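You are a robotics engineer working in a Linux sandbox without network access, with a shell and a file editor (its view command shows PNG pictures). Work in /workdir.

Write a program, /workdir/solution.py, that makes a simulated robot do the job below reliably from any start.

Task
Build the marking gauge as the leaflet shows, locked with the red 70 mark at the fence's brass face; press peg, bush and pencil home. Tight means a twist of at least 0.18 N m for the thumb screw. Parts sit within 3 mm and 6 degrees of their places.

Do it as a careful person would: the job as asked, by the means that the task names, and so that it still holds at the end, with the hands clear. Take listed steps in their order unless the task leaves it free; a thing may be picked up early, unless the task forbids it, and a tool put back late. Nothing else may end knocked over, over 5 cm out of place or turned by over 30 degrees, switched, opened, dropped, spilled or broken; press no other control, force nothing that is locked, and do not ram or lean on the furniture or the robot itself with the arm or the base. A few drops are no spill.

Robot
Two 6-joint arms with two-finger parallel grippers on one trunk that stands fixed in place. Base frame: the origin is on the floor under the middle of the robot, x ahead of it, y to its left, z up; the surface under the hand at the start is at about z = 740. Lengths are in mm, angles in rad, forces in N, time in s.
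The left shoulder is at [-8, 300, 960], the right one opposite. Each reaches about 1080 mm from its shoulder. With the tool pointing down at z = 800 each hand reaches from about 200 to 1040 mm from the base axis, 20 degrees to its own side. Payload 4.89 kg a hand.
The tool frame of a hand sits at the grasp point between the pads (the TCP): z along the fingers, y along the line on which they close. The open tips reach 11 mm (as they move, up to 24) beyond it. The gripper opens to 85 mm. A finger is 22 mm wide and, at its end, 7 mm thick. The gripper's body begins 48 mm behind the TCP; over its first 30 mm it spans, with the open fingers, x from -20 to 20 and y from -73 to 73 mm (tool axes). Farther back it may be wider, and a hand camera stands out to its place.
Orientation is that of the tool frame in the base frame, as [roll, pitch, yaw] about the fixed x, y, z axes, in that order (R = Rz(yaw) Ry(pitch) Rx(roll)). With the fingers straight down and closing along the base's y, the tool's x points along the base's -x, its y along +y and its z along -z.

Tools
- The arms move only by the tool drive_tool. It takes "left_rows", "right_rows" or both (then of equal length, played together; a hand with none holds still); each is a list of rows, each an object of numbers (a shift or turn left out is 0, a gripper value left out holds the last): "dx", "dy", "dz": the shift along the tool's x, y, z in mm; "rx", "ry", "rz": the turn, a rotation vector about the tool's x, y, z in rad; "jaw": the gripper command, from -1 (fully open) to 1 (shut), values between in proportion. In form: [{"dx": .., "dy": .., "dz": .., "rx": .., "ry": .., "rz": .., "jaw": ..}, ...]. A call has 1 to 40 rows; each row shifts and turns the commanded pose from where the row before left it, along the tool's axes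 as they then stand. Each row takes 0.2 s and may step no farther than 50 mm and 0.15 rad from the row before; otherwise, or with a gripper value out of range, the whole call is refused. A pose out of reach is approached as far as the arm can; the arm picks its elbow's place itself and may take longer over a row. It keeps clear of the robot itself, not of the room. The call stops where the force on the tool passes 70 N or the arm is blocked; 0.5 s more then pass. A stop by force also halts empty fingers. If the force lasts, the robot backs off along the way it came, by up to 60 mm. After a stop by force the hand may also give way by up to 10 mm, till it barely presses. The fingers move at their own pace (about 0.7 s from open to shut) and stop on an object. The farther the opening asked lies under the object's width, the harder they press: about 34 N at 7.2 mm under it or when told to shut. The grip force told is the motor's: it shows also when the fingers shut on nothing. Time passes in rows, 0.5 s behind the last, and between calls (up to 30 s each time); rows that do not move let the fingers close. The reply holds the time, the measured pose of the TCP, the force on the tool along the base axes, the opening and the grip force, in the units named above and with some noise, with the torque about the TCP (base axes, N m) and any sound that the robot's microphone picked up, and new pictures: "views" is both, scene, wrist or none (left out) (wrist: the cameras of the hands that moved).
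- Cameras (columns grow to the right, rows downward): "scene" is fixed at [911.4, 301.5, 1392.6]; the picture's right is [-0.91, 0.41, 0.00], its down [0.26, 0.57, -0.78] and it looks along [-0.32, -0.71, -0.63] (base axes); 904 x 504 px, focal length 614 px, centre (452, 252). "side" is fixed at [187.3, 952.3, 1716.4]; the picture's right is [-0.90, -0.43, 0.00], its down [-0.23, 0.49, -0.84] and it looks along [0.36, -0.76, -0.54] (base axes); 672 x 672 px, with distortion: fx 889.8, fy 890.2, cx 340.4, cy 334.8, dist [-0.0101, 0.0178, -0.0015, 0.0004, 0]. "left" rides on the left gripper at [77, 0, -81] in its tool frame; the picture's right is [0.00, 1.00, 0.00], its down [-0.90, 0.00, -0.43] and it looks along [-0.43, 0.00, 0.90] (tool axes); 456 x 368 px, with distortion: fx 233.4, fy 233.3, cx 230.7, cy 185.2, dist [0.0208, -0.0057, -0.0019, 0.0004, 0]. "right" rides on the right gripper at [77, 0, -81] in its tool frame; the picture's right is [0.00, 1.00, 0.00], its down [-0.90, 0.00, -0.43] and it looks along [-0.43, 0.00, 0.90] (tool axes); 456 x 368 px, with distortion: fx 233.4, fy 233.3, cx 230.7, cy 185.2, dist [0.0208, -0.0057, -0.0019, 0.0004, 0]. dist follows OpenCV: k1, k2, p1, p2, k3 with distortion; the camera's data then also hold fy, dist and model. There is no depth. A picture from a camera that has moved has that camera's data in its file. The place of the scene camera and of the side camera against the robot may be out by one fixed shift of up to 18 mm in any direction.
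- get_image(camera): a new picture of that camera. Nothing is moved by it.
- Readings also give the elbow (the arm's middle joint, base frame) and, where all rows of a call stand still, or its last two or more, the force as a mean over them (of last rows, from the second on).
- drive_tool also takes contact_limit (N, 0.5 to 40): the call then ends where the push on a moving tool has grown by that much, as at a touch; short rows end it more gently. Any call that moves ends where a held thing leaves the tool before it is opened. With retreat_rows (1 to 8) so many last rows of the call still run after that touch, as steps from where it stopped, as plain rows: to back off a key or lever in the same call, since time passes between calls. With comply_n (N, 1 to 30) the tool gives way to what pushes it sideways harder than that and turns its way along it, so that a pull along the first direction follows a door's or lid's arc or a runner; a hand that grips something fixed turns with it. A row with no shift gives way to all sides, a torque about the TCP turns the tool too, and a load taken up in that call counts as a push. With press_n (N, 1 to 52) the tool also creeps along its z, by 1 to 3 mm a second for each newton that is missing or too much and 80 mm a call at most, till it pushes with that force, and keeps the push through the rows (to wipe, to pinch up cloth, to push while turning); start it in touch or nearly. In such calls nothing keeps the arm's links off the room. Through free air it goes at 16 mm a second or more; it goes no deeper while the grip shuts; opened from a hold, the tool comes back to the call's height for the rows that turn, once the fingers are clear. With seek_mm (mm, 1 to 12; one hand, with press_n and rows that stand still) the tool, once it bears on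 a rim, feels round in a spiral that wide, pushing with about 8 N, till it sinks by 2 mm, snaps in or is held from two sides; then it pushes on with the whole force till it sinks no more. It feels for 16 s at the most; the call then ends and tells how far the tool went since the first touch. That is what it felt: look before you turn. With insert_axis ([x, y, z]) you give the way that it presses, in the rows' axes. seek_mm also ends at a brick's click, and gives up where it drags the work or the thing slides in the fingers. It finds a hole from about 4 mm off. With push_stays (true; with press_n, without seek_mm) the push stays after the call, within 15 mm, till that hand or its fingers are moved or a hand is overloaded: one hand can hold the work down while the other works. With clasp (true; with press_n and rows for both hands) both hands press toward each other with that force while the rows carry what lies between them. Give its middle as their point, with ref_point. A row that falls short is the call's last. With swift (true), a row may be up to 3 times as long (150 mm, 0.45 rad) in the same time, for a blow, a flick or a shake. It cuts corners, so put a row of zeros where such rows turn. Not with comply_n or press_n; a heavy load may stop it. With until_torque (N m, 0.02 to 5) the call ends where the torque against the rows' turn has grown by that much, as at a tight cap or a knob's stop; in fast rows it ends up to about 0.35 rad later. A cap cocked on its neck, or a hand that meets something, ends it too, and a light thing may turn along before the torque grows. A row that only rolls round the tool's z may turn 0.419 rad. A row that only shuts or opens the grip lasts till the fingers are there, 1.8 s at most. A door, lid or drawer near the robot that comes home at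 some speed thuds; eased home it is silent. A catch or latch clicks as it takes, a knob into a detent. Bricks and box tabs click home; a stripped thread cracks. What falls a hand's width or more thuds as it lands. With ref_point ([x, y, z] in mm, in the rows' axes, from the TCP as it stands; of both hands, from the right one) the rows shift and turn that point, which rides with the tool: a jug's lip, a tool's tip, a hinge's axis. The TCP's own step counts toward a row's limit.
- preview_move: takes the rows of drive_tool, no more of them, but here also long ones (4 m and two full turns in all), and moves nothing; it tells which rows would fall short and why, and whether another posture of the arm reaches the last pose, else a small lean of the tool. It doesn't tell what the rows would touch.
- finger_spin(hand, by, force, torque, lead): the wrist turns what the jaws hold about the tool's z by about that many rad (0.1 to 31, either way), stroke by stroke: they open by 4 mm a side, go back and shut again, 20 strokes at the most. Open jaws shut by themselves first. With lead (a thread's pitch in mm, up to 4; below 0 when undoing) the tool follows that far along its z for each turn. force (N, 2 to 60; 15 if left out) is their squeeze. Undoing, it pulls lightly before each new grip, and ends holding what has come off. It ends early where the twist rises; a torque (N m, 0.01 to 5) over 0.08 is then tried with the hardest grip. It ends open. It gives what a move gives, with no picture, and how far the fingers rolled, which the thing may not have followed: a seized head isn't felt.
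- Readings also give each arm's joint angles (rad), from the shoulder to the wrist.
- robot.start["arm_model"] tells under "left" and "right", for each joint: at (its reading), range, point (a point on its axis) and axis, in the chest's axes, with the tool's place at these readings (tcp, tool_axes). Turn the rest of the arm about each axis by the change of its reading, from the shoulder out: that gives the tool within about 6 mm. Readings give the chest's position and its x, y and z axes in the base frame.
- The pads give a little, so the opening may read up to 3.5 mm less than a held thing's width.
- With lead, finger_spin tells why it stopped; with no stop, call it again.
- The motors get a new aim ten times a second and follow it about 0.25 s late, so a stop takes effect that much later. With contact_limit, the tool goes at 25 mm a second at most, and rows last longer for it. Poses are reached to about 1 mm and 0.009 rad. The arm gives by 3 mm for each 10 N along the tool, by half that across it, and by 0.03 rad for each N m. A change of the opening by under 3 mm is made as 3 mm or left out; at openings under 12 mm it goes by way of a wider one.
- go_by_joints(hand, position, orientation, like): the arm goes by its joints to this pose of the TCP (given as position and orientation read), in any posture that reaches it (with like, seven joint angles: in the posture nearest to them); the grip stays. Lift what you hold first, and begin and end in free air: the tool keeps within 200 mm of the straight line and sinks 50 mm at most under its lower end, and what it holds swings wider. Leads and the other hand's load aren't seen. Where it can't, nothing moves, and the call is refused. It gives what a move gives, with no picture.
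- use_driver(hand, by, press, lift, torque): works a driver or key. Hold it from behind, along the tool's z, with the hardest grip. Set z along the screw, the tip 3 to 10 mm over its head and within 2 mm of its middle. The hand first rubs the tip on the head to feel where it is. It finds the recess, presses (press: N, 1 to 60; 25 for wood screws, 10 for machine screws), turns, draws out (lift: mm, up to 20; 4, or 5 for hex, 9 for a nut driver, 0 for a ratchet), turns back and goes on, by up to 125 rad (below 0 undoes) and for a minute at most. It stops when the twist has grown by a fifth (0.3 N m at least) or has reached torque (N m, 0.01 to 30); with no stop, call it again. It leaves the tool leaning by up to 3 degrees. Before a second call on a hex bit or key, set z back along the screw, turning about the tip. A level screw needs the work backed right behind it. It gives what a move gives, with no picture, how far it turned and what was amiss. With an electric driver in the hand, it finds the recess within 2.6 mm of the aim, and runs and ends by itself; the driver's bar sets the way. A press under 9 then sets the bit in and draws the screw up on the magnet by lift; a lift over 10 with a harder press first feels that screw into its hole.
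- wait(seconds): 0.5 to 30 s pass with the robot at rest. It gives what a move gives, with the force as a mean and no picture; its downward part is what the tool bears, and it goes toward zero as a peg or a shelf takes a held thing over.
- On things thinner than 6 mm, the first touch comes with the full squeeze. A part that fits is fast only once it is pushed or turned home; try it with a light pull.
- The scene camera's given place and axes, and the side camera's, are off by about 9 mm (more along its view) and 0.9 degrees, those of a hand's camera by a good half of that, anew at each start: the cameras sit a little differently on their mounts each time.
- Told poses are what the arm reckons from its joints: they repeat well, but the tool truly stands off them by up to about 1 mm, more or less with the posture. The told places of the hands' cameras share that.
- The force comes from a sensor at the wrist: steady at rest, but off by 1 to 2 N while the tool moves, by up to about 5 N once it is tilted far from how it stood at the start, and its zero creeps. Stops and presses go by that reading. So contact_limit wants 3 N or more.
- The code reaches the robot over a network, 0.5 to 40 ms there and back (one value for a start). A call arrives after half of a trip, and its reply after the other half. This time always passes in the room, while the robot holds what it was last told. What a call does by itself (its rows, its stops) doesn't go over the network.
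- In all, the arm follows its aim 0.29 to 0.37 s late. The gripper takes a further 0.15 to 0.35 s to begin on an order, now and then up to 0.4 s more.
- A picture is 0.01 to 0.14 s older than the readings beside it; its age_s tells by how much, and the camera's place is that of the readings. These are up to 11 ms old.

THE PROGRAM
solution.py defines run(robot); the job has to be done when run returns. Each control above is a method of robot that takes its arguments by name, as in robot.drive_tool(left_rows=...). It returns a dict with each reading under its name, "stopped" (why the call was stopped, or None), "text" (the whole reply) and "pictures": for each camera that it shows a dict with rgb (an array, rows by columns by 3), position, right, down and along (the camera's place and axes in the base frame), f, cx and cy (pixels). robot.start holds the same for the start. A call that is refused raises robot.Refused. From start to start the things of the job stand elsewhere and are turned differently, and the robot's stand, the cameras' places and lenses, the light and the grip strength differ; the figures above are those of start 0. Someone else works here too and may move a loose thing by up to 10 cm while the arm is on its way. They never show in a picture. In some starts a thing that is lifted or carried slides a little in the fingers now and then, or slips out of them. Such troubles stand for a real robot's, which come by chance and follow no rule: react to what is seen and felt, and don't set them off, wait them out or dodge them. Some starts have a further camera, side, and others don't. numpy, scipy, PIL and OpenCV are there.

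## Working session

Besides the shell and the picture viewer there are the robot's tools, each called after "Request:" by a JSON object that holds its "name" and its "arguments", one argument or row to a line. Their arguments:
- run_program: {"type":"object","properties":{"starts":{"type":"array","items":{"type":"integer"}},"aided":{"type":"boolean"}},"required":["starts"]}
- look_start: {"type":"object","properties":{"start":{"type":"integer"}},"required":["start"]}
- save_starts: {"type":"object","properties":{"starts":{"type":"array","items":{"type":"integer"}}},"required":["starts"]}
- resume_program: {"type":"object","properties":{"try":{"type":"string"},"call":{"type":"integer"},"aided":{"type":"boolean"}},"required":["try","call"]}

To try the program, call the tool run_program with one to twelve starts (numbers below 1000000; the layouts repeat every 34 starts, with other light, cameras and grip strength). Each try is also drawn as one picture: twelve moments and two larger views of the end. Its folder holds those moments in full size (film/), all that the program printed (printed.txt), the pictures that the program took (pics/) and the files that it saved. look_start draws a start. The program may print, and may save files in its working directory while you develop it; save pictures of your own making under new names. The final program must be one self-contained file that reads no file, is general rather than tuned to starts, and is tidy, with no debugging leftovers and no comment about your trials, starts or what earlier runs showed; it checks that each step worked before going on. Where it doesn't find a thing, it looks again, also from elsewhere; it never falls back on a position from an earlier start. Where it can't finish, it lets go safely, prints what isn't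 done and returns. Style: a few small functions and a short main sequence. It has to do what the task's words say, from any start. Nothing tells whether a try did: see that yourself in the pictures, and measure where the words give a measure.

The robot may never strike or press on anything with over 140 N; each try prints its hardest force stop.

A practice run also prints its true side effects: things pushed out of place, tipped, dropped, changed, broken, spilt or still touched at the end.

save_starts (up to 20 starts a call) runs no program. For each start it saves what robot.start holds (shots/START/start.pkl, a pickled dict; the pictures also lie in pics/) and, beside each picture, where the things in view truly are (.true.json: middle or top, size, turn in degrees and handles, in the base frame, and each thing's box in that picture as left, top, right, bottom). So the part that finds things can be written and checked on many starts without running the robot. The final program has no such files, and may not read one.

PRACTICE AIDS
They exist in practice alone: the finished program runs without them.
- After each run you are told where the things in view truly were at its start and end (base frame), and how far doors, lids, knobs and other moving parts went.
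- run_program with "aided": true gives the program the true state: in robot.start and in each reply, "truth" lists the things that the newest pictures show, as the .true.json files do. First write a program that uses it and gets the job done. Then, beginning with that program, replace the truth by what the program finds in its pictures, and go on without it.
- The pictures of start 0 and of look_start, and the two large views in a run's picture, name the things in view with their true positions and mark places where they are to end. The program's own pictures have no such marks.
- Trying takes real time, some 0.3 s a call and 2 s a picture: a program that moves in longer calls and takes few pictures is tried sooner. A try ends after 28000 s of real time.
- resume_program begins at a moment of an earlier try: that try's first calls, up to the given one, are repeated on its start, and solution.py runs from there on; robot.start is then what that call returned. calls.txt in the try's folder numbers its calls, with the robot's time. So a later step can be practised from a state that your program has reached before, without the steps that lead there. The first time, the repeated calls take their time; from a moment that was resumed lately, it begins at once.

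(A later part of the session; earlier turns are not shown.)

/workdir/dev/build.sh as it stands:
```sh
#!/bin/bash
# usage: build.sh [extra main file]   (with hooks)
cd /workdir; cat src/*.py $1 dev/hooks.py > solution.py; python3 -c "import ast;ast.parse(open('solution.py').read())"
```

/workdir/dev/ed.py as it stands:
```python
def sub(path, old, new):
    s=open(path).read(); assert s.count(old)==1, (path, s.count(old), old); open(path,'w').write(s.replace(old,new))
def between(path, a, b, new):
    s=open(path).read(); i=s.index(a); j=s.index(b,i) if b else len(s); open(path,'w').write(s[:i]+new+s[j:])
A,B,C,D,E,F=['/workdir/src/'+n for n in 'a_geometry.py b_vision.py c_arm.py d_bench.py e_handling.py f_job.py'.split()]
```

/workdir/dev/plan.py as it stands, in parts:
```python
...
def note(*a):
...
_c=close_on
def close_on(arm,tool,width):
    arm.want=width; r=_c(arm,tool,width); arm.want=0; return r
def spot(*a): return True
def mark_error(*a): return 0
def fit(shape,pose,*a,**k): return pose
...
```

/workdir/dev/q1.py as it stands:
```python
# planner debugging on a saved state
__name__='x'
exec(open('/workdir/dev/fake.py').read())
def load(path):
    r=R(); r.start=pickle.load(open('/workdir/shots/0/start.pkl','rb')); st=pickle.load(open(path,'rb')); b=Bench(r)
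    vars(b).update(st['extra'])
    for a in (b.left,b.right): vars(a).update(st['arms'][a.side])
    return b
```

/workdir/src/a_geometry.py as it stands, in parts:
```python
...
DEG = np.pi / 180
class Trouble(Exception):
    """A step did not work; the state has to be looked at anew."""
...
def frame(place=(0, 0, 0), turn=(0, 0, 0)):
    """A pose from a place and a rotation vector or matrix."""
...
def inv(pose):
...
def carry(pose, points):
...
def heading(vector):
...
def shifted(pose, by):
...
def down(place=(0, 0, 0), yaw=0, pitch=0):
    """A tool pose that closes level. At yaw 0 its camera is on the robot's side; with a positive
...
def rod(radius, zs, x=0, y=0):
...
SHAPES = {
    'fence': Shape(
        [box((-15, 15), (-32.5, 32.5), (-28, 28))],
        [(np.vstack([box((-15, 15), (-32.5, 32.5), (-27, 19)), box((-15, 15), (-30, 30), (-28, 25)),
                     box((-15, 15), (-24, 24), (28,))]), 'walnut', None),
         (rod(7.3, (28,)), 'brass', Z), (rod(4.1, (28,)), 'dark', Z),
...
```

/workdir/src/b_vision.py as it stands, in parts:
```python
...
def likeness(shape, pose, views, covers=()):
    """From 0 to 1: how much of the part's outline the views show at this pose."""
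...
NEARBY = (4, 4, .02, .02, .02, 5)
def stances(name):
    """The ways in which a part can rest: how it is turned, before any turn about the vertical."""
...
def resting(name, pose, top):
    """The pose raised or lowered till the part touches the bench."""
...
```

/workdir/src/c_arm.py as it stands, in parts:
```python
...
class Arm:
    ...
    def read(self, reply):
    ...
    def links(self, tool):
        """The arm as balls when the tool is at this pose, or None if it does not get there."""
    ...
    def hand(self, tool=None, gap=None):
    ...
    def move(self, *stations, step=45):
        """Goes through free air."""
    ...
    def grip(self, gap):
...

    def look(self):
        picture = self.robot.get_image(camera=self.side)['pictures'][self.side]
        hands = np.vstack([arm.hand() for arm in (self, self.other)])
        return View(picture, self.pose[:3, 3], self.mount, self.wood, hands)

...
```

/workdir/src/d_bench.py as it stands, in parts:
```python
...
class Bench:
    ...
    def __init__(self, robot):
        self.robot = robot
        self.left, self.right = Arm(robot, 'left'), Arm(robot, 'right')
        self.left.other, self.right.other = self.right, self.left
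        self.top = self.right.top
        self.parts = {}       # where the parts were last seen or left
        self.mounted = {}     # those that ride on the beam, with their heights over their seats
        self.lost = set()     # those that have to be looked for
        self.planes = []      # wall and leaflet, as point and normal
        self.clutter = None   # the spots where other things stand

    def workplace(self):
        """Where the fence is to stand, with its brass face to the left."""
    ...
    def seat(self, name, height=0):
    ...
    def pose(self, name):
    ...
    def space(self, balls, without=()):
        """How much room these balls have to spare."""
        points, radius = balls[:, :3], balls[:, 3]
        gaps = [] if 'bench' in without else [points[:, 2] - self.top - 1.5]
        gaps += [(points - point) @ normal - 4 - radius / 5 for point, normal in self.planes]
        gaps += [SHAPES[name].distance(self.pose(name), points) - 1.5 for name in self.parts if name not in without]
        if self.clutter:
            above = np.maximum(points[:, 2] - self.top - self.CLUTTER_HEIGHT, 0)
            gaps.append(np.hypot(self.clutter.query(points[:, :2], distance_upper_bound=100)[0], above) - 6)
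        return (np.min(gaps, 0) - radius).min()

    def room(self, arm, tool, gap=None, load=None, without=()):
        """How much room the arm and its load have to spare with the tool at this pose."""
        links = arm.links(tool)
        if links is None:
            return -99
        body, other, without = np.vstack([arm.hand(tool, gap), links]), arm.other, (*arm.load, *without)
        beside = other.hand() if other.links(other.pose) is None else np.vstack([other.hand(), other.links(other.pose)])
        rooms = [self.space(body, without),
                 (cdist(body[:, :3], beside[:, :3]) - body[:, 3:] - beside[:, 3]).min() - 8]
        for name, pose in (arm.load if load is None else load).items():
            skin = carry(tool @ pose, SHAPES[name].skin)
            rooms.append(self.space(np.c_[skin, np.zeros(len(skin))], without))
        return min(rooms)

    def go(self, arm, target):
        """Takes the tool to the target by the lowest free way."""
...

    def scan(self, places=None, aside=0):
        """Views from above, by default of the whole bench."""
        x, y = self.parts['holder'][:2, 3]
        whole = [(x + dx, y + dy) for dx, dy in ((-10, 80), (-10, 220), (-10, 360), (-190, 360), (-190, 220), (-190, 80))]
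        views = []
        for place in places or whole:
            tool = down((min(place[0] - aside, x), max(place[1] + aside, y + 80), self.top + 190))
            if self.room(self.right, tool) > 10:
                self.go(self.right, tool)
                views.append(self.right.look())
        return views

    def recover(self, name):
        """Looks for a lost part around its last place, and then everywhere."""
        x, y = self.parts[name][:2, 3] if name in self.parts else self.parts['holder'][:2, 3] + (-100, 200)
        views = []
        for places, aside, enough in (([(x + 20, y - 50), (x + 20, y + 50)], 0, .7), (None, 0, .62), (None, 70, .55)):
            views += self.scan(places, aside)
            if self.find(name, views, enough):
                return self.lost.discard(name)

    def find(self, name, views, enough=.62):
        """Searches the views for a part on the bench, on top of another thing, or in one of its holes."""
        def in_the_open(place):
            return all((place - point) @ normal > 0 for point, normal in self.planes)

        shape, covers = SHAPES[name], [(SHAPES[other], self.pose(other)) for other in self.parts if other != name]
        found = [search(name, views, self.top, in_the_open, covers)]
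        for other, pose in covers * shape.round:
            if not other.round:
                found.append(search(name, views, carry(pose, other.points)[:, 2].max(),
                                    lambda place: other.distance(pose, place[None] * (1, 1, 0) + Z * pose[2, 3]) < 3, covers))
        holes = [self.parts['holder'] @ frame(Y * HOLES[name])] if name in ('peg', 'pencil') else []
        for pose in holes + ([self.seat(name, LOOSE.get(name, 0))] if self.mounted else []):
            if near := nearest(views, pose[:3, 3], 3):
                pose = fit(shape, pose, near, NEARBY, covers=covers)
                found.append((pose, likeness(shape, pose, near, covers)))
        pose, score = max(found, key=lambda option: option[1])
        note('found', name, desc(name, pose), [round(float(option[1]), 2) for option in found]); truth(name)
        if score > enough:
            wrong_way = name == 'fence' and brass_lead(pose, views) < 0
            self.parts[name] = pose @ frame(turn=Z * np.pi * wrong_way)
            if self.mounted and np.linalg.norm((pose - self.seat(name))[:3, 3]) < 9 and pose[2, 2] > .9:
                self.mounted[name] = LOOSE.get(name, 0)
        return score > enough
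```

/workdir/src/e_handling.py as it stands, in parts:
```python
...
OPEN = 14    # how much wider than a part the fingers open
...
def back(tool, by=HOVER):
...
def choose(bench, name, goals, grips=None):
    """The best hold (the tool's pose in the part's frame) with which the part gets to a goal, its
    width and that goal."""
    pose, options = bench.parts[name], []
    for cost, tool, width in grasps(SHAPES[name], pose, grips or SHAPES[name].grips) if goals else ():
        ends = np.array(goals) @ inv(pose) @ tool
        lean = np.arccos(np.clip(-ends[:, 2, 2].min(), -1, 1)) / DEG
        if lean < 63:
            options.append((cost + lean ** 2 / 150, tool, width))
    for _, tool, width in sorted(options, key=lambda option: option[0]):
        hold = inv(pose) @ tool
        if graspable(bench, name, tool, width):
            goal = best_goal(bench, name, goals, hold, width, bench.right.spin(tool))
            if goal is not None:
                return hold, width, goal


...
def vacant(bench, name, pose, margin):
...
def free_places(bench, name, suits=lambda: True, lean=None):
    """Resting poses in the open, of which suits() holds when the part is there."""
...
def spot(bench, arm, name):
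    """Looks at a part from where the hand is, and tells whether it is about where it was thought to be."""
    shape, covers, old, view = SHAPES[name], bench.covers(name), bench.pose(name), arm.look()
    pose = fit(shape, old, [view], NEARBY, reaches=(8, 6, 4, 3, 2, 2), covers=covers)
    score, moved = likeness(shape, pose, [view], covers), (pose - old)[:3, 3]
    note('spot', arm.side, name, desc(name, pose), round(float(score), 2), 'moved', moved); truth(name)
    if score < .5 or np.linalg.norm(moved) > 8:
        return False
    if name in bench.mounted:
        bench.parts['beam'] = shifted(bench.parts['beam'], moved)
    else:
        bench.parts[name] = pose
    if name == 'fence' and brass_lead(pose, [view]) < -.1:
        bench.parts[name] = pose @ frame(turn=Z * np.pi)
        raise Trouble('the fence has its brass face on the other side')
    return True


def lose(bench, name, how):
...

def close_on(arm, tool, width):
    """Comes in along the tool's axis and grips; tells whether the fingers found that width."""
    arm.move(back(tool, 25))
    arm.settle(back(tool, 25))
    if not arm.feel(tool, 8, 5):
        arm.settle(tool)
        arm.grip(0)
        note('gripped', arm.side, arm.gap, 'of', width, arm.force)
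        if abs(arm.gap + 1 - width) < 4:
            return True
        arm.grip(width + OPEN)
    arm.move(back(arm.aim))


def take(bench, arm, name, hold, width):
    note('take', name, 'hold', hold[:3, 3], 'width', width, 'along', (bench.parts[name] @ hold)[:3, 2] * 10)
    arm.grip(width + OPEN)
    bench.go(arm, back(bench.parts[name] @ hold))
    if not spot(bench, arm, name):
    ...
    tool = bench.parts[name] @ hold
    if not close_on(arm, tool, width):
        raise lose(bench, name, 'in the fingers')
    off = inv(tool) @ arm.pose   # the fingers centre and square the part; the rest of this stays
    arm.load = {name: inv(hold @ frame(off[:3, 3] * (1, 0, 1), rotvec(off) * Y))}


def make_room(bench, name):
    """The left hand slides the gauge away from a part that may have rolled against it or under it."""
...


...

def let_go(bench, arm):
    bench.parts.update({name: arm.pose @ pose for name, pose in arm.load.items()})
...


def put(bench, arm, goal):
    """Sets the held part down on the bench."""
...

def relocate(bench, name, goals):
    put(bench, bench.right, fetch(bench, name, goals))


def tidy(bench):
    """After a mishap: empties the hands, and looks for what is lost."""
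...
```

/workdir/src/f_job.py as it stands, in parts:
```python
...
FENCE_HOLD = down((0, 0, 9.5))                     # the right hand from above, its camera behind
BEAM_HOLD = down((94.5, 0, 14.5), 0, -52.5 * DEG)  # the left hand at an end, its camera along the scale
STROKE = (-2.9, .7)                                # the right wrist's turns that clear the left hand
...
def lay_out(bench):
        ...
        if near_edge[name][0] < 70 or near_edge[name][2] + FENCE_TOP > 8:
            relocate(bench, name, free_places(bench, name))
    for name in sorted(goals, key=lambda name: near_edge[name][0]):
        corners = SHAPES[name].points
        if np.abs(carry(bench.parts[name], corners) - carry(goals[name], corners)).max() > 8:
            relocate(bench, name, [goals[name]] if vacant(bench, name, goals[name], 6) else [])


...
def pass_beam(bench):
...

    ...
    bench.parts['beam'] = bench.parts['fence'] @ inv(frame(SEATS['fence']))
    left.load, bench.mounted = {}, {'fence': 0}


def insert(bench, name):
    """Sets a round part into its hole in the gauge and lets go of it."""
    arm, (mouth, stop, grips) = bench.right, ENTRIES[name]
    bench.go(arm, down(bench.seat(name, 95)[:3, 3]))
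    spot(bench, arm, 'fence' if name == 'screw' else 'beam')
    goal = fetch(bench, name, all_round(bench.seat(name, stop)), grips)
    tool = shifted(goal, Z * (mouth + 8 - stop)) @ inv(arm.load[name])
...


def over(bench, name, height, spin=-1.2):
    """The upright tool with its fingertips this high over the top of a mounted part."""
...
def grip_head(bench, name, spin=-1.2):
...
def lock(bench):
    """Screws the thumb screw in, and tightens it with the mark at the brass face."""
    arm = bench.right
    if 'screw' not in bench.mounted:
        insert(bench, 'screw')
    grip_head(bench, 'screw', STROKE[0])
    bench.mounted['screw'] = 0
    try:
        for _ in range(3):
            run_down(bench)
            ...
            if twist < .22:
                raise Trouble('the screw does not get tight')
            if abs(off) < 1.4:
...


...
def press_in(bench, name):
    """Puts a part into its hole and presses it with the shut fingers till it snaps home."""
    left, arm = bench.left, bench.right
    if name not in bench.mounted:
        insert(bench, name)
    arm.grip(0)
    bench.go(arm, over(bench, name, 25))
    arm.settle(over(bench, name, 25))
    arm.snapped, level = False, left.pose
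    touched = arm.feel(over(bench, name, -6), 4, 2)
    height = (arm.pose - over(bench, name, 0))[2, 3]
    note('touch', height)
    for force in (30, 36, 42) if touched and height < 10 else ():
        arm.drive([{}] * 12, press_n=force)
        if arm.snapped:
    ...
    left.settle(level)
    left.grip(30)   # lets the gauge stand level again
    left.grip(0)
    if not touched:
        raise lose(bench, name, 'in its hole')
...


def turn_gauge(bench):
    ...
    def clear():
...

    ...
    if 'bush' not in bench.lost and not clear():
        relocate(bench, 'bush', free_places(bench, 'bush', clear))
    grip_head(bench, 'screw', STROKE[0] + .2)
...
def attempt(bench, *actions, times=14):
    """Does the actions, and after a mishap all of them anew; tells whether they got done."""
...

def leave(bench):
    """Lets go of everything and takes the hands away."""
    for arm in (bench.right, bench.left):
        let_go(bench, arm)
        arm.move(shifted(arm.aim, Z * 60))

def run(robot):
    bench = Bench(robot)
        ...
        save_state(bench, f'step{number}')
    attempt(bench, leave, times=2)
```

View /tmp/a.png

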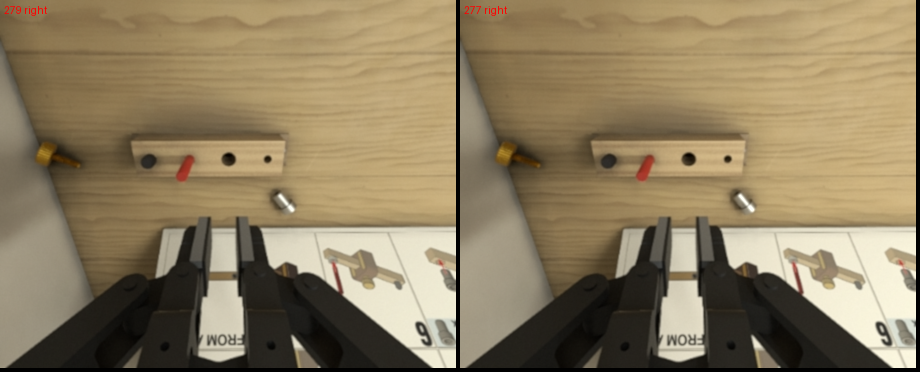

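```bash
cd /workdir && export OMP_NUM_THREADS=1 && cat > /tmp/t6.py <<'E'
exec(open('/workdir/dev/q1.py').read())
out=[]
for d in sorted(glob.glob('runs/03[123]*')):
    b=load(d+'/step0.state'); h=b.parts['holder'][:3,3]; (p,n),(q,m)=b.planes
    out.append([ (h+(-100,0,0)-p)@n, (h+(80,0,0)-p)@n, (np.array([h[0],h[1]+200,b.top])-q)@m])
print(np.array(out).T.round(0))
def gaps(b,tool,gap):
    R,L=b.right,b.left
    body=np.vstack([R.hand(tool,gap),R.links(tool)]); bes=np.vstack([L.hand(),L.links(L.pose)])
    d=cdist(body[:,:3],bes[:,:3])-body[:,3:]-bes[:,3]; n=len(R.hand())
    return round(d[:n,:n].min()),round(min(d[n:].min(),d[:,n:].min()))
for r in ('032_start36','032_start61'):
    b=load(f'runs/{r}/step1.state'); b.mounted['screw']=0
    print(gaps(b,b.pose('fence')@FENCE_HOLD,80),[gaps(b,over(b,'screw',-10,s),34) for s in np.linspace(-2.9,1.0,9)])
E
python3 /tmp/t6.py
```

```text
[[142. 142. 142. 142. 142. 142. 142. 142. 142. 141. 142. 142. 142. 143. 142. 142. 142. 142. 142. 142. 142. 142. 142. 142.]
 [142. 142. 144. 145. 142. 142. 142. 142. 142. 143. 142. 142. 142. 144. 142. 142. 142. 142. 142. 142. 142. 142. 142. 142.]
 [ 94.  84. 102.  68.  87.  81.  94. 102.  96.  84. 100.  44.  48. 101.  84.  92.  94.  99.  80.  98.  99.  87.  89.  81.]]
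(43, 100) [(33, 140), (42, 140), (45, 140), (42, 140), (44, 140), (43, 140), (33, 140), (35, 140), (40, 140)]
(45, 103) [(35, 143), (45, 143), (46, 143), (44, 143), (47, 143), (43, 143), (35, 143), (38, 143), (38, 143)]
```

```bash
cd /workdir && python3 - <<'E'
exec(open('dev/ed.py').read())
sub(D,"beside[:, 3]).min() - 8]","beside[:, 3]).min() - 24]")
sub(D,"@ normal - 4 - radius / 5","@ normal - 2.5 - radius / 4")
sub(D,'''        self.planes = []      # wall''','''        self.tried = []       # the directions of the grips that have just missed
        self.planes = []      # wall''')
between(D,"    def scan(","    def find(",'''    def scan(self, places=None, aside=0):
        """Views from above, by default of the whole bench."""
        x, y = self.parts['holder'][:2, 3]
        whole = [(x + dx, y + dy) for dx, way in ((-10, 1), (-190, -1), (-360, 1)) for dy in (80, 220, 360)[::way]]
        views = []
        for place in places or whole:
            tool = down((min(place[0] - aside, x), max(place[1] + aside, y + 80), self.top + 190))
            if self.room(self.right, tool) > 10:
                self.go(self.right, tool)
                views.append(self.right.look())
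        return views

    def recover(self, name):
        """Looks for a lost part around its last place, and then everywhere."""
        x, y = self.parts.get(name, self.parts['holder'])[:2, 3]
        around, views = [(x + dx, y + dy) for dx, dy in ((100, -50), (100, 50), (0, 50), (0, -50))], []
        for places, aside, enough in ((around, 0, .7), (None, 0, .62), (None, 70, .55)):
            views += self.scan(places, aside)
            if self.find(name, views, enough):
                return self.lost.discard(name)

''')
sub(D,'''            return all((place - point) @ normal > 0 for point, normal in self.planes)
''','''            x, y, _ = place - self.parts['holder'][:3, 3]
            return (y < 470 or x < -240) and all((place - point) @ normal > 0 for point, normal in self.planes)
''')
sub(C,'''    def look(self):''','''    def ease(self):
        """Opens the fingers for a moment, so that what they hold comes to stand on its own."""
        self.grip(self.gap + 8)
        self.grip(0)

    def look(self):''')
sub(E,"options.append((cost + lean ** 2 / 150, tool, width))","misses = sum(tool[:3, 2] @ along > .97 for along in bench.tried)\n            options.append((cost + lean ** 2 / 150 + misses // 2 * 40, tool, width))")
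between(E,"def spot(","    note('spot'",'''def spot(bench, arm, name, reach=0):
    """Looks at a part from where the hand is, and tells whether it is about where it was thought to be,
    or within reach of that along its x axis."""
    shape, covers, old, view = SHAPES[name], bench.covers(name), bench.pose(name), arm.look()
    poses = [fit(shape, old @ frame(X * x), [view], NEARBY, reaches=(8, 6, 4, 3, 2, 2), covers=covers)
             for x in range(-reach, reach + 1, 8)]
    pose = max(poses, key=lambda pose: likeness(shape, pose, [view], covers))
    score, moved = likeness(shape, pose, [view], covers), (pose - old)[:3, 3]
''')
sub(E,"np.linalg.norm(moved) > 8:","np.linalg.norm(moved) > 8 + reach:")
sub(E,"def close_on(arm, tool, width):","def close_on(arm, tool, width, rough=False):")
sub(E,"if abs(arm.gap + 1 - width) < 4:","if abs(arm.gap + 1 - width) < 4 or rough and arm.gap > 3:")
sub(E,"def take(bench, arm, name, hold, width):","def take(bench, arm, name, hold, width, rough=False):")
sub(E,'''    arm.grip(width + OPEN)
    bench.go(arm, back(bench.parts[name] @ hold))
''','''    bench.tried.append((bench.parts[name] @ hold)[:3, 2])
    arm.grip(width + OPEN)
    bench.go(arm, back(bench.parts[name] @ hold))
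''')
sub(E,'''    if not close_on(arm, tool, width):
        raise lose(bench, name, 'in the fingers')
''','''    if not close_on(arm, tool, width, rough):
        raise lose(bench, name, 'in the fingers')
    bench.tried.clear()
''')
between(E,"def make_room(","def let_go(",'''def pick_up(bench, name, hold, width, goal, rough=False):
    take(bench, bench.right, name, hold, width, rough)
    bench.right.move(shifted(bench.right.aim, Z * (45 if name in ('peg', 'pencil') else 18)), step=15)
    return goal


def bring_out(bench, name, places):
    """Moves a part into the open. A small one that no true grip gets at is taken from any side, and
    turns in the fingers."""
    shape, pose = SHAPES[name], bench.parts[name]
    rough = [(shape.seed[1], closing @ pose[:3, :3], width) for width in (20, 36) for closing in rod(1, [0])[:12:2]]
    if chosen := choose(bench, name, places):
        put(bench, bench.right, pick_up(bench, name, *chosen))
    elif shape.round and (chosen := choose(bench, name, places, rough)):
        put(bench, bench.right, pick_up(bench, name, *chosen, rough=True))
        bench.recover(name)


def make_room(bench, name):
    """The left hand slides the gauge away from a part that may have rolled against it or under it."""
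    gauge = bench.parts['beam']
    apart = (gauge - bench.parts.get(name, bench.parts['holder']))[0, 3]
    by = X * 50 * np.sign(apart)
    if (name in bench.lost or abs(apart) < 120) and abs((shifted(gauge, by) - bench.workplace())[0, 3]) < 115:
        bench.left.move(shifted(bench.left.aim, by), step=8)
        bench.left.ease()
        bench.parts['beam'] = shifted(gauge, by)


def fetch(bench, name, goals, grips=None):
    """Picks a part up so that it can be brought to one of the goals, which is handed back."""
    def direct():
        return choose(bench, name, goals, grips)

    if name not in bench.lost:
        if not direct():
            bring_out(bench, name, free_places(bench, name, direct))
        if chosen := direct():
            return pick_up(bench, name, *chosen)
    if bench.mounted:
        make_room(bench, name)
    raise lose(bench, name, 'found where it can be gripped')


''')
sub(F,'''            relocate(bench, name, free_places(bench, name))
    for name in sorted(goals''','''            bring_out(bench, name, free_places(bench, name))
    for name in sorted(goals''')
sub(F,'''            relocate(bench, name, [goals[name]] if vacant(bench, name, goals[name], 6) else [])
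''','''            if not vacant(bench, name, goals[name], 6):
                bring_out(bench, name, free_places(bench, name))
                raise Trouble(f'the place for the {name} was taken')
            put(bench, bench.right, fetch(bench, name, [goals[name]]))
''')
sub(F,"relocate(bench, 'bush', free_places(bench, 'bush', clear))","bring_out(bench, 'bush', free_places(bench, 'bush', clear))")
between(E,"def relocate(","def tidy(","")
sub(F,'''    left.load, bench.mounted = {}, {'fence': 0}
''','''    left.load, bench.mounted = {}, {'fence': 0}
    left.ease()
''')
sub(F,'''    left.grip(30)   # lets the gauge stand level again
    left.grip(0)
''','''    left.ease()
''')
sub(F,'''    bench.go(arm, down(bench.seat(name, 95)[:3, 3]))
    spot(bench, arm, 'fence' if name == 'screw' else 'beam')
''','')
sub(F,'''    if name not in bench.mounted:
        insert(bench, name)''','''    if name not in bench.mounted:
        bench.go(arm, down(bench.seat(name, 95)[:3, 3]))
        spot(bench, arm, 'beam')
        insert(bench, name)''')
sub(F,'''    arm = bench.right
    if 'screw' not in bench.mounted:
        insert(bench, 'screw')
    grip_head(bench, 'screw', STROKE[0])
    bench.mounted['screw'] = 0
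    try:
''','''    left, arm = bench.left, bench.right
    bench.go(arm, down(bench.seat('screw', 95)[:3, 3]))
    spot(bench, arm, 'fence', 48)
    if 'screw' not in bench.mounted:
        insert(bench, 'screw')
    grip_head(bench, 'screw', STROKE[0])
    bench.mounted['screw'] = 0
    try:
        strayed = (BEAM_HOLD @ inv(left.pose) @ bench.parts['beam'])[0, 3]
        if abs(strayed) > 5:
            left.move(shifted(left.aim, bench.parts['beam'][:3, 0] * strayed), step=5)
''')
sub(F,"raise Trouble('the screw does not get tight')","raise lose(bench, 'screw', 'tight')")
between(F,"def leave(","def run(",'''def leave(bench, arm):
    """Lets go and takes the hand away."""
    let_go(bench, arm)
    arm.move(shifted(arm.aim, Z * 60))


''')
sub(F,"    attempt(bench, leave, times=2)","    for arm in (bench.right, bench.left):\n        attempt(bench, functools.partial(leave, arm=arm), times=2)")
E
export OMP_NUM_THREADS=1; python3 dev/plan.py && cat > /tmp/t5.py <<'E'
exec(open('/workdir/dev/q1.py').read())
b=load('runs/033_start48/step1.state'); b.tried=[]; rng=np.random.default_rng(0)
wall=b.planes[0][0][1]
for name in ('screw','bush','peg','pencil'):
    keep=b.parts[name]; out=[]
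    for i in range(8):
        pose=resting(name,frame((rng.uniform(400,800),0,0),Z*rng.uniform(0,6.3))@stances(name)[min(i%2,name=='screw')],b.top)
        pose=shifted(pose,Y*(wall+rng.uniform(0,8)-carry(pose,SHAPES[name].points)[:,1].min())); b.parts[name]=pose
        t=time.time(); places=free_places(b,name); shape=SHAPES[name]
        rough = [(shape.seed[1], closing @ pose[:3, :3], width) for width in (20, 36) for closing in rod(1, [0])[:12:2]]
        r='E' if choose(b,name,places) else 'R' if choose(b,name,places,rough) else '-'
        out.append(f'{r}({pose[0,3]:.0f},{heading(-pose[:3,2])/DEG:.0f},{time.time()-t:.0f}s)')
    b.parts[name]=keep; print(name,*out,flush=True)
E
python3 /tmp/t5.py
```

```text
4.758927739296723 [(array([ 458.3, -594.4,  739.8]), array([0., 1., 0.])), (array([ 854.3, -382.4,  739.8]), array([-0.8, -0. ,  0.5]))] [ 734.3 -452.4  775.8] [ 735.  -576.8  754. ] [ 753.9 -550.6  743.3]
(np.float64(1.0), np.float64(2.5), np.float64(-0.7), 7.5, [-0.47, -0.64, -0.61])
(np.float64(-0.6), np.float64(-0.6), np.float64(-0.7), 7.5, [-0.47, -0.64, -0.61])
(np.float64(-2.1), np.float64(-2.1), np.float64(-2.2), 7.5, [-0.47, -0.64, -0.61])
(np.float64(-3.6), np.float64(-3.6), np.float64(-3.6), 26, [-0.47, -0.64, -0.61])
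(np.float64(-3.6), np.float64(-3.6), np.float64(-3.6), 7.5, [-0.47, -0.64, -0.61])
(np.float64(-4.5), np.float64(-4.5), np.float64(-4.5), 7.5, [-0.47, -0.64, -0.61])Traceback (most recent call last):
  File "/workdir/dev/plan.py", line 32, in <module>
    for st in (map(int,sys.argv[1:]) if sys.argv[1:] else range(34)): sim(st)
                                                                      ~~~^^^^
  File "/workdir/dev/plan.py", line 29, in sim
    if not attempt(b,step,times=1): break
           ~~~~~~~^^^^^^^^^^^^^^^^
  File "<string>", line 1313, in attempt
  File "<string>", line 1118, in pass_beam
  File "<string>", line 1075, in lay_out
  File "<string>", line 1001, in fetch
  File "<string>", line 964, in pick_up
  File "<string>", line 956, in take
TypeError: close_on() takes 3 positional arguments but 4 were given
```

```bash
cd /workdir && sed -i 's/def close_on(arm,tool,width):/def close_on(arm,tool,width,rough=False):/' dev/plan.py && export OMP_NUM_THREADS=1; python3 dev/plan.py | sed 's/fence(0,65) beam(52,22)//; s/rows.*//' | cut -c1-150; cat > /tmp/t5.py <<'E'
exec(open('/workdir/dev/q1.py').read())
b=load('runs/033_start48/step1.state'); b.tried=[]; rng=np.random.default_rng(0)
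wall=b.planes[0][0][1]
for name in ('screw','bush','peg','pencil'):
    keep=b.parts[name]; out=[]
    for i in range(8):
        pose=resting(name,frame((rng.uniform(400,800),0,0),Z*rng.uniform(0,6.3))@stances(name)[min(i%2,name=='screw')],b.top)
        pose=shifted(pose,Y*(wall+rng.uniform(0,8)-carry(pose,SHAPES[name].points)[:,1].min())); b.parts[name]=pose
        t=time.time(); places=free_places(b,name); shape=SHAPES[name]
        rough = [(shape.seed[1], closing @ pose[:3, :3], width) for width in (20, 36) for closing in rod(1, [0])[:12:2]]
        r='E' if choose(b,name,places) else 'R' if choose(b,name,places,rough) else '-'
        out.append(f'{r}({pose[0,3]:.0f},{heading(-pose[:3,2])/DEG:.0f},{time.time()-t:.0f}s)')
    b.parts[name]=keep; print(name,*out,flush=True)
E
python3 /tmp/t5.py
```

```text
0 beam(0,22) fence(23,30)  screw(30,26) peg(15,14) bush(37,21) pencil(8,10) 
1 fence(0,65) beam(15,22)  screw(30,26) peg(8,14) bush(37,21) pencil(0,10) 
2 beam(0,22) fence(7,65)  screw(38,26) peg(15,14) bush(0,21) bush(30,21) pencil(0,10) 
3 bush(8,21) fence(0,65) beam(0,22)  screw(30,26) peg(15,14) bush(38,21) pencil(0,10) 
4 beam(0,22) fence(0,65)  screw(30,26) peg(15,14) bush(37,21) pencil(8,10) 
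5 fence(0,65) beam(0,22)  screw(30,26) peg(15,14) bush(52,15) bush(30,21) pencil(8,10) 
6 beam(0,22) fence(30,65)  screw(38,26) peg(15,14) bush(37,21) pencil(0,10) 
7 fence(0,65) beam(0,22)  screw(30,26) peg(15,14) bush(0,21) bush(38,21) pencil(8,10) 
8 fence(23,30) beam(30,22)  screw(30,26) peg(15,14) bush(0,21) bush(38,21) pencil(8,10) 
9 beam(0,22) fence(0,65)  screw(45,26) peg(15,14) bush(23,21) pencil(8,10) 
10 fence(0,65) beam(0,22)  screw(45,26) peg(15,14) bush(37,21) pencil(8,10) 
11 beam(0,22) fence(0,65)  screw(45,26) peg(8,14) bush(37,21) pencil(0,10) 
12 fence(0,65) beam(0,22)  screw(45,26) peg(8,14) bush(0,21) bush(38,21) pencil(0,10) 
13 fence(0,65) beam(0,22)  screw(0,26) screw(45,26) peg(15,14) bush(37,21) pencil(0,10) 
14 fence(8,65) beam(0,22)  screw(45,26) peg(15,14) bush(0,21) bush(38,21) pencil(8,10) 
15 fence(0,65) beam(0,22)  screw(0,26) screw(45,26) peg(15,14) bush(0,21) bush(23,21) pencil(8,10) 
16 fence(0,65) beam(0,22)  screw(45,26) peg(15,14) bush(38,21) pencil(8,10) 
17 fence(0,65) beam(0,22)  screw(0,26) screw(38,26) peg(15,14) bush(37,21) pencil(8,10) 
18 fence(0,65) beam(0,22)  screw(0,26) screw(45,26) peg(8,14) bush(30,21) pencil(0,10) 
19 beam(0,22) fence(0,65)  screw(45,26) peg(15,14) bush(37,21) pencil(0,10) 
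20 beam(0,22) fence(0,65)  screw(30,26) screw(45,26) peg(15,14) bush(37,21) pencil(0,10) 
21 fence(0,65) beam(8,22)  screw(30,26) peg(15,14) bush(0,21) bush(30,21) pencil(8,10) 
22 fence(0,65) beam(0,22)  screw(45,26) peg(15,14) bush(0,21) bush(38,21) pencil(8,10) 
23 beam(0,22) fence(0,65)  screw(15,26) screw(45,26) peg(15,14) bush(30,21) pencil(8,10) 
24 beam(0,22) fence(0,65)  screw(45,26) peg(8,14) bush(37,21) pencil(0,10) 
25 fence(0,65) beam(0,22)  screw(38,26) peg(15,14) bush(37,21) pencil(8,10) 
26 beam(0,22) fence(0,65)  screw(30,26) peg(15,14) bush(23,21) pencil(8,10) 
27 fence(0,65) beam(0,22)  screw(38,26) peg(15,14) bush(22,21) pencil(8,10) 
28 beam(0,22) fence(0,65)  screw(0,26) screw(45,26) peg(15,14) bush(38,21) pencil(8,10) 
29 beam(0,22) fence(0,65)  screw(38,40) screw(45,26) peg(8,14) bush(37,21) pencil(0,10) 
30 fence(8,30) beam(0,22)  screw(30,26) peg(15,14) bush(37,21) pencil(8,10) 
31 fence(0,65) beam(0,22)  screw(30,26) peg(8,14) bush(37,21) pencil(0,10) 
32 fence(0,65) beam(0,22)  screw(0,26) screw(30,26) peg(15,14) bush(0,21) bush(30,21) pencil(0,10) 
33 fence(0,65) beam(0,22)  screw(45,26) peg(8,14) bush(17,29) bush(38,21) pencil(0,10) 
screw E(655,-83,0s) R(407,114,5s) E(643,83,2s) R(774,114,7s) R(743,-168,15s) R(470,132,7s) R(520,-27,13s) E(450,62,1s)
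bush R(646,-42,9s) E(792,67,1s) R(675,-40,15s) R(689,10,16s) R(594,141,8s) R(543,26,14s) E(638,-58,1s) E(756,-98,1s)
peg R(434,121,5s) R(496,136,7s) E(534,-126,1s) R(719,-97,6s) E(562,-108,1s) E(632,-72,2s) -(480,160,23s) E(442,47,2s)
pencil -(576,165,23s) R(570,44,3s) -(780,-14,21s) -(599,11,23s) E(566,85,1s) R(773,-139,3s) -(771,169,22s) -(745,174,22s)
```

```bash
cd /workdir && dev/build.sh dev/xdrop.py && mkdir -p old/src_v3 && cp src/*.py old/src_v3/
```

```text
(no output)
```

Request:
{"name": "run_program", "arguments": {
  "starts": [35,48,49,52,53,58],
  "aided": true
}}

```text
start 35: the program ran to its end; ended at 1015 s after 702 calls; force stops 0; side effects: none; picture: runs/034_start35/film.png
truly, at the start (base frame, mm): gauge fence middle [563.0, -335.0, 768.0], turned 110.0 degrees; gauge beam middle [787.0, -523.0, 749.0], turned -91.0 degrees; thumb screw middle [661.0, -339.0, 753.0], turned 104.0 degrees; stop peg middle [735.0, -553.0, 775.0], turned -90.0 degrees; pencil bush middle [602.0, -487.0, 750.0], turned -71.0 degrees; pencil stub middle [734.0, -510.0, 786.0], turned -90.0 degrees; orange nail tin middle [600.0, -48.0, 769.0], turned -113.0 degrees; handle knob middle [530.0, -10.0, 751.0], turned -90.0 degrees; yellow nail tin middle [600.0, 30.0, 769.0], turned -130.0 degrees; black nail tin middle [678.0, -48.0, 769.0], turned -79.0 degrees; white nail tin middle [678.0, 30.0, 769.0], turned -96.0 degrees; blue nail tin middle [756.0, -48.0, 769.0], turned -45.0 degrees; red nail tin middle [756.0, 30.0, 769.0], turned -62.0 degrees
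truly, at the end (base frame, mm): gauge fence middle [405.0, -232.0, 768.0], turned -92.0 degrees; gauge beam middle [405.0, -232.0, 767.0], turned -91.0 degrees; thumb screw middle [405.0, -232.0, 797.0], turned 0.0 degrees; stop peg middle [405.0, -147.0, 776.0], turned 40.0 degrees; pencil bush middle [404.0, -317.0, 773.0], turned -168.0 degrees; pencil stub middle [404.0, -317.0, 788.0], turned 178.0 degrees; handle knob middle [530.0, -10.0, 751.0], turned -90.0 degrees; orange nail tin middle [600.0, -48.0, 769.0], turned -113.0 degrees; yellow nail tin middle [600.0, 30.0, 769.0], turned -130.0 degrees; black nail tin middle [678.0, -48.0, 769.0], turned -79.0 degrees; white nail tin middle [678.0, 30.0, 769.0], turned -96.0 degrees; blue nail tin middle [756.0, -48.0, 769.0], turned -45.0 degrees; red nail tin middle [756.0, 30.0, 769.0], turned -62.0 degrees; tote floor middle [610.0, 220.0, 747.0], turned -90.0 degrees; long divider middle [735.0, 190.0, 764.0], turned -90.0 degrees
Mishap: the fence has slipped out of the fingers.
Mishap: the fence is not where it was.
Mishap: the screw has slipped out of the fingers.
Mishap: the screw has slipped out of the fingers.
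Mishap: the screw has slipped out of the fingers.
Mishap: the screw has slipped out of the fingers.
Mishap: the screw has slipped out of the fingers.
Mishap: the peg has slipped out of the fingers.
Mishap: the peg has slipped out of the fingers.
Mishap: the peg has slipped out of the fingers.
Mishap: the bush has slipped out of the fingers.
Mishap: the pencil has slipped out of the fingers.
Mishap: the pencil is not where it was.

start 48: the program ran to its end; ended at 834 s after 574 calls; force stops 0; side effects: none; picture: runs/034_start48/film.png
truly, at the start (base frame, mm): gauge fence middle [513.0, -419.0, 768.0], turned 113.0 degrees; gauge beam middle [593.0, -129.0, 749.0], turned 178.0 degrees; thumb screw middle [726.0, -246.0, 753.0], turned -121.0 degrees; stop peg middle [735.0, -453.0, 775.0], turned -90.0 degrees; pencil bush middle [802.0, -297.0, 750.0], turned -139.0 degrees; pencil stub middle [734.0, -410.0, 786.0], turned -90.0 degrees; orange nail tin middle [600.0, 52.0, 769.0], turned -113.0 degrees; handle knob middle [530.0, 90.0, 751.0], turned -90.0 degrees; yellow nail tin middle [600.0, 130.0, 769.0], turned -130.0 degrees; black nail tin middle [678.0, 52.0, 769.0], turned -79.0 degrees; white nail tin middle [678.0, 130.0, 769.0], turned -96.0 degrees; blue nail tin middle [756.0, 52.0, 769.0], turned -45.0 degrees
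truly, at the end (base frame, mm): gauge fence middle [399.0, -231.0, 768.0], turned -90.0 degrees; gauge beam middle [400.0, -232.0, 767.0], turned -90.0 degrees; thumb screw middle [399.0, -231.0, 797.0], turned 180.0 degrees; stop peg middle [399.0, -147.0, 776.0], turned 30.0 degrees; pencil bush middle [400.0, -317.0, 773.0], turned 9.0 degrees; pencil stub middle [400.0, -317.0, 788.0], turned -3.0 degrees; orange nail tin middle [600.0, 52.0, 769.0], turned -113.0 degrees; yellow nail tin middle [600.0, 130.0, 769.0], turned -130.0 degrees; black nail tin middle [678.0, 52.0, 769.0], turned -79.0 degrees; white nail tin middle [678.0, 130.0, 769.0], turned -96.0 degrees; blue nail tin middle [756.0, 52.0, 769.0], turned -45.0 degrees; red nail tin middle [756.0, 130.0, 769.0], turned -62.0 degrees
Mishap: the fence has slipped out of the fingers.
Mishap: the fence is not where it was.
Mishap: the beam has slipped out of the fingers.
Mishap: the screw has slipped out of the fingers.
Mishap: the bush has slipped out of the fingers.
Mishap: the bush has slipped out of the fingers.
Mishap: the pencil has slipped out of the fingers.
Mishap: the pencil has slipped out of the fingers.

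start 49: the program ran to its end; ended at 842 s after 583 calls; force stops 0; side effects: none; picture: runs/034_start49/film.png
truly, at the start (base frame, mm): gauge fence middle [601.0, -299.0, 768.0], turned 125.0 degrees; gauge beam middle [790.0, -71.0, 749.0], turned 29.0 degrees; thumb screw middle [745.0, -172.0, 753.0], turned -45.0 degrees; stop peg middle [835.0, -453.0, 775.0], turned -90.0 degrees; pencil bush middle [807.0, -291.0, 749.0], turned 114.0 degrees; pencil stub middle [834.0, -410.0, 786.0], turned -90.0 degrees; handle knob middle [630.0, 90.0, 751.0], turned -90.0 degrees; orange nail tin middle [700.0, 52.0, 769.0], turned -113.0 degrees; yellow nail tin middle [700.0, 130.0, 769.0], turned -130.0 degrees; black nail tin middle [778.0, 52.0, 769.0], turned -79.0 degrees; white nail tin middle [778.0, 130.0, 769.0], turned -96.0 degrees; blue nail tin middle [856.0, 52.0, 769.0], turned -45.0 degrees; red nail tin middle [856.0, 130.0, 769.0], turned -62.0 degrees
truly, at the end (base frame, mm): gauge fence middle [505.0, -230.0, 768.0], turned -89.0 degrees; gauge beam middle [505.0, -231.0, 767.0], turned -90.0 degrees; thumb screw middle [505.0, -230.0, 797.0], turned 141.0 degrees; stop peg middle [504.0, -146.0, 776.0], turned -65.0 degrees; pencil bush middle [807.0, -291.0, 749.0], turned 114.0 degrees; pencil stub middle [834.0, -410.0, 786.0], turned -90.0 degrees; handle knob middle [630.0, 90.0, 751.0], turned -90.0 degrees; orange nail tin middle [700.0, 52.0, 769.0], turned -113.0 degrees; yellow nail tin middle [700.0, 130.0, 769.0], turned -130.0 degrees; black nail tin middle [778.0, 52.0, 769.0], turned -79.0 degrees; marking gauge leaflet middle [1027.0, -206.0, 873.0], turned -87.0 degrees; white nail tin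 middle [778.0, 130.0, 769.0], turned -96.0 degrees; blue nail tin middle [856.0, 52.0, 769.0], turned -45.0 degrees; red nail tin middle [856.0, 130.0, 769.0], turned -62.0 degrees
Mishap: the fence has slipped out of the fingers.
Mishap: the beam has slipped out of the fingers.
Mishap: the peg has slipped out of the fingers.
Mishap: the peg has slipped out of the fingers.
Mishap: the bush is not where it was.
Mishap: the bush is not where it was.
Mishap: the bush is not where it was.
Mishap: the bush is not where it was.
Mishap: the bush is not where it was.
Mishap: the bush is not where it was.
Mishap: the bush is not where it was.
Mishap: the bush is not where it was.
Mishap: the bush is not where it was.
Mishap: the bush is not where it was.
Mishap: the bush is not where it was.
Mishap: the bush is not where it was.
Mishap: the bush is not where it was.
Mishap: the bush is not where it was.
Not done: bush; pencil

start 52: the program ran to its end; ended at 698 s after 490 calls; force stops 0; side effects: none; picture: runs/034_start52/film.png
truly, at the start (base frame, mm): gauge fence middle [621.0, -526.0, 768.0], turned -107.0 degrees; gauge beam middle [714.0, -327.0, 749.0], turned 65.0 degrees; thumb screw middle [540.0, -475.0, 753.0], turned 94.0 degrees; stop peg middle [735.0, -603.0, 775.0], turned -90.0 degrees; pencil bush middle [664.0, -339.0, 749.0], turned 165.0 degrees; pencil stub middle [734.0, -560.0, 786.0], turned -90.0 degrees; yellow nail tin middle [600.0, -20.0, 769.0], turned -130.0 degrees; orange nail tin middle [600.0, -98.0, 769.0], turned -113.0 degrees; handle knob middle [530.0, -60.0, 751.0], turned -90.0 degrees; white nail tin middle [678.0, -20.0, 769.0], turned -96.0 degrees; black nail tin middle [678.0, -98.0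, 769.0], turned -79.0 degrees; red nail tin middle [756.0, -20.0, 769.0], turned -62.0 degrees; blue nail tin middle [756.0, -98.0, 769.0], turned -45.0 degrees; tote floor middle [610.0, 170.0, 747.0], turned -90.0 degrees; long divider middle [735.0, 140.0, 764.0], turned -90.0 degrees; tote side middle [775.0, 140.0, 764.0], turned -90.0 degrees
truly, at the end (base frame, mm): gauge fence middle [404.0, -234.0, 768.0], turned -90.0 degrees; gauge beam middle [404.0, -234.0, 767.0], turned -90.0 degrees; thumb screw middle [404.0, -234.0, 797.0], turned 142.0 degrees; stop peg middle [404.0, -149.0, 776.0], turned 58.0 degrees; pencil bush middle [403.0, -319.0, 773.0], turned -165.0 degrees; pencil stub middle [403.0, -319.0, 788.0], turned -85.0 degrees; handle knob middle [530.0, -60.0, 751.0], turned -90.0 degrees; orange nail tin middle [600.0, -98.0, 769.0], turned -113.0 degrees; yellow nail tin middle [600.0, -20.0, 769.0], turned -130.0 degrees; black nail tin middle [678.0, -98.0, 769.0], turned -79.0 degrees; white nail tin middle [678.0, -20.0, 769.0], turned -96.0 degrees; tote floor middle [610.0, 170.0, 747.0], turned -90.0 degrees; blue nail tin middle [756.0, -98.0, 769.0], turned -45.0 degrees; red nail tin middle [756.0, -20.0, 769.0], turned -62.0 degrees; long divider middle [735.0, 140.0, 764.0], turned -90.0 degrees
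Mishap: the fence has slipped out of the fingers.
Mishap: the beam has slipped out of the fingers.
Mishap: the screw has slipped out of the fingers.
Mishap: the peg has slipped out of the fingers.
Mishap: the peg has slipped out of the fingers.

start 53: the program ran to its end; ended at 3473 s after 2424 calls; force stops 0; side effects: none; picture: runs/034_start53/film.png
truly, at the start (base frame, mm): gauge fence middle [626.0, -225.0, 768.0], turned 78.0 degrees; gauge beam middle [683.0, -85.0, 749.0], turned 162.0 degrees; thumb screw middle [606.0, -444.0, 753.0], turned -27.0 degrees; stop peg middle [735.0, -503.0, 775.0], turned -90.0 degrees; pencil bush middle [643.0, -319.0, 750.0], turned 30.0 degrees; pencil stub middle [734.0, -460.0, 786.0], turned -90.0 degrees; orange nail tin middle [600.0, 2.0, 769.0], turned -113.0 degrees; yellow nail tin middle [600.0, 80.0, 769.0], turned -130.0 degrees; handle knob middle [530.0, 40.0, 751.0], turned -90.0 degrees; black nail tin middle [678.0, 2.0, 769.0], turned -79.0 degrees; white nail tin middle [678.0, 80.0, 769.0], turned -96.0 degrees; blue nail tin middle [756.0, 2.0, 769.0], turned -45.0 degrees; red nail tin middle [756.0, 80.0, 769.0], turned -62.0 degrees; tote floor middle [610.0, 270.0, 747.0], turned -90.0 degrees; long divider middle [735.0, 240.0, 764.0], turned -90.0 degrees; tote side middle [775.0, 240.0, 764.0], turned -90.0 degrees
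truly, at the end (base frame, mm): gauge fence middle [397.0, -218.0, 768.0], turned 81.0 degrees; gauge beam middle [399.0, -210.0, 767.0], turned -100.0 degrees; thumb screw middle [397.0, -218.0, 798.0], turned -139.0 degrees; stop peg middle [735.0, -503.0, 775.0], turned -90.0 degrees; pencil bush middle [643.0, -319.0, 750.0], turned 30.0 degrees; pencil stub middle [734.0, -460.0, 786.0], turned -90.0 degrees; handle knob middle [530.0, 40.0, 751.0], turned -90.0 degrees; orange nail tin middle [600.0, 2.0, 769.0], turned -113.0 degrees; yellow nail tin middle [600.0, 80.0, 769.0], turned -130.0 degrees; black nail tin middle [678.0, 2.0, 769.0], turned -79.0 degrees; blue nail tin middle [756.0, 2.0, 769.0], turned -45.0 degrees; tote floor middle [610.0, 270.0, 747.0], turned -90.0 degrees
Mishap: the beam has slipped out of the fingers.
Mishap: the beam is not where it was.
Mishap: the beam is not where it was.
Mishap: the mark does not stay at the brass face.
Mishap: the mark does not stay at the brass face.
Mishap: the mark does not stay at the brass face.
Mishap: the mark does not stay at the brass face.
Mishap: the mark does not stay at the brass face.
Mishap: the mark does not stay at the brass face.
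Mishap: the mark does not stay at the brass face.
Mishap: the mark does not stay at the brass face.
Mishap: the mark does not stay at the brass face.
Mishap: the mark does not stay at the brass face.
Mishap: the mark does not stay at the brass face.
Mishap: the mark does not stay at the brass face.
Mishap: the mark does not stay at the brass face.
Mishap: the mark does not stay at the brass face.
Not done: thumb screw tight at the mark; peg; turning the gauge; bush; pencil

start 58: the program ran to its end; ended at 791 s after 722 calls; force stops 0; side effects: none; picture: runs/034_start58/film.png
truly, at the start (base frame, mm): gauge fence middle [736.0, -328.0, 768.0], turned 80.0 degrees; gauge beam middle [602.0, -248.0, 749.0], turned -121.0 degrees; thumb screw middle [574.0, -472.0, 753.0], turned -142.0 degrees; stop peg middle [735.0, -553.0, 775.0], turned -90.0 degrees; pencil bush middle [626.0, -492.0, 750.0], turned -139.0 degrees; pencil stub middle [734.0, -510.0, 786.0], turned -90.0 degrees; orange nail tin middle [600.0, -48.0, 769.0], turned -113.0 degrees; handle knob middle [530.0, -10.0, 751.0], turned -90.0 degrees; yellow nail tin middle [600.0, 30.0, 769.0], turned -130.0 degrees; black nail tin middle [678.0, -48.0, 769.0], turned -79.0 degrees; white nail tin middle [678.0, 30.0, 769.0], turned -96.0 degrees; blue nail tin middle [756.0, -48.0, 769.0], turned -45.0 degrees; red nail tin middle [756.0, 30.0, 769.0], turned -62.0 degrees
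truly, at the end (base frame, mm): gauge fence middle [412.0, -214.0, 765.0], turned 84.0 degrees; gauge beam middle [406.0, -90.0, 749.0], turned 90.0 degrees; thumb screw middle [574.0, -472.0, 753.0], turned -142.0 degrees; stop peg middle [735.0, -553.0, 775.0], turned -90.0 degrees; pencil bush middle [626.0, -492.0, 750.0], turned -139.0 degrees; pencil stub middle [734.0, -510.0, 786.0], turned -90.0 degrees; handle knob middle [530.0, -10.0, 751.0], turned -90.0 degrees; orange nail tin middle [600.0, -48.0, 769.0], turned -113.0 degrees; yellow nail tin middle [600.0, 30.0, 769.0], turned -130.0 degrees
Mishap: the fence has slipped out of the fingers.
Mishap: the fence or the beam is not found.
Mishap: the fence or the beam is not found.
Mishap: the fence or the beam is not found.
Mishap: the fence or the beam is not found.
Mishap: the fence or the beam is not found.
Mishap: the fence or the beam is not found.
Mishap: the fence or the beam is not found.
Mishap: the fence or the beam is not found.
Mishap: the fence or the beam is not found.
Mishap: the fence or the beam is not found.
Mishap: the fence or the beam is not found.
Mishap: the fence or the beam is not found.
Mishap: the fence or the beam is not found.
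Not done: beam through the fence; thumb screw tight at the mark; peg; turning the gauge; bush; pencil
```

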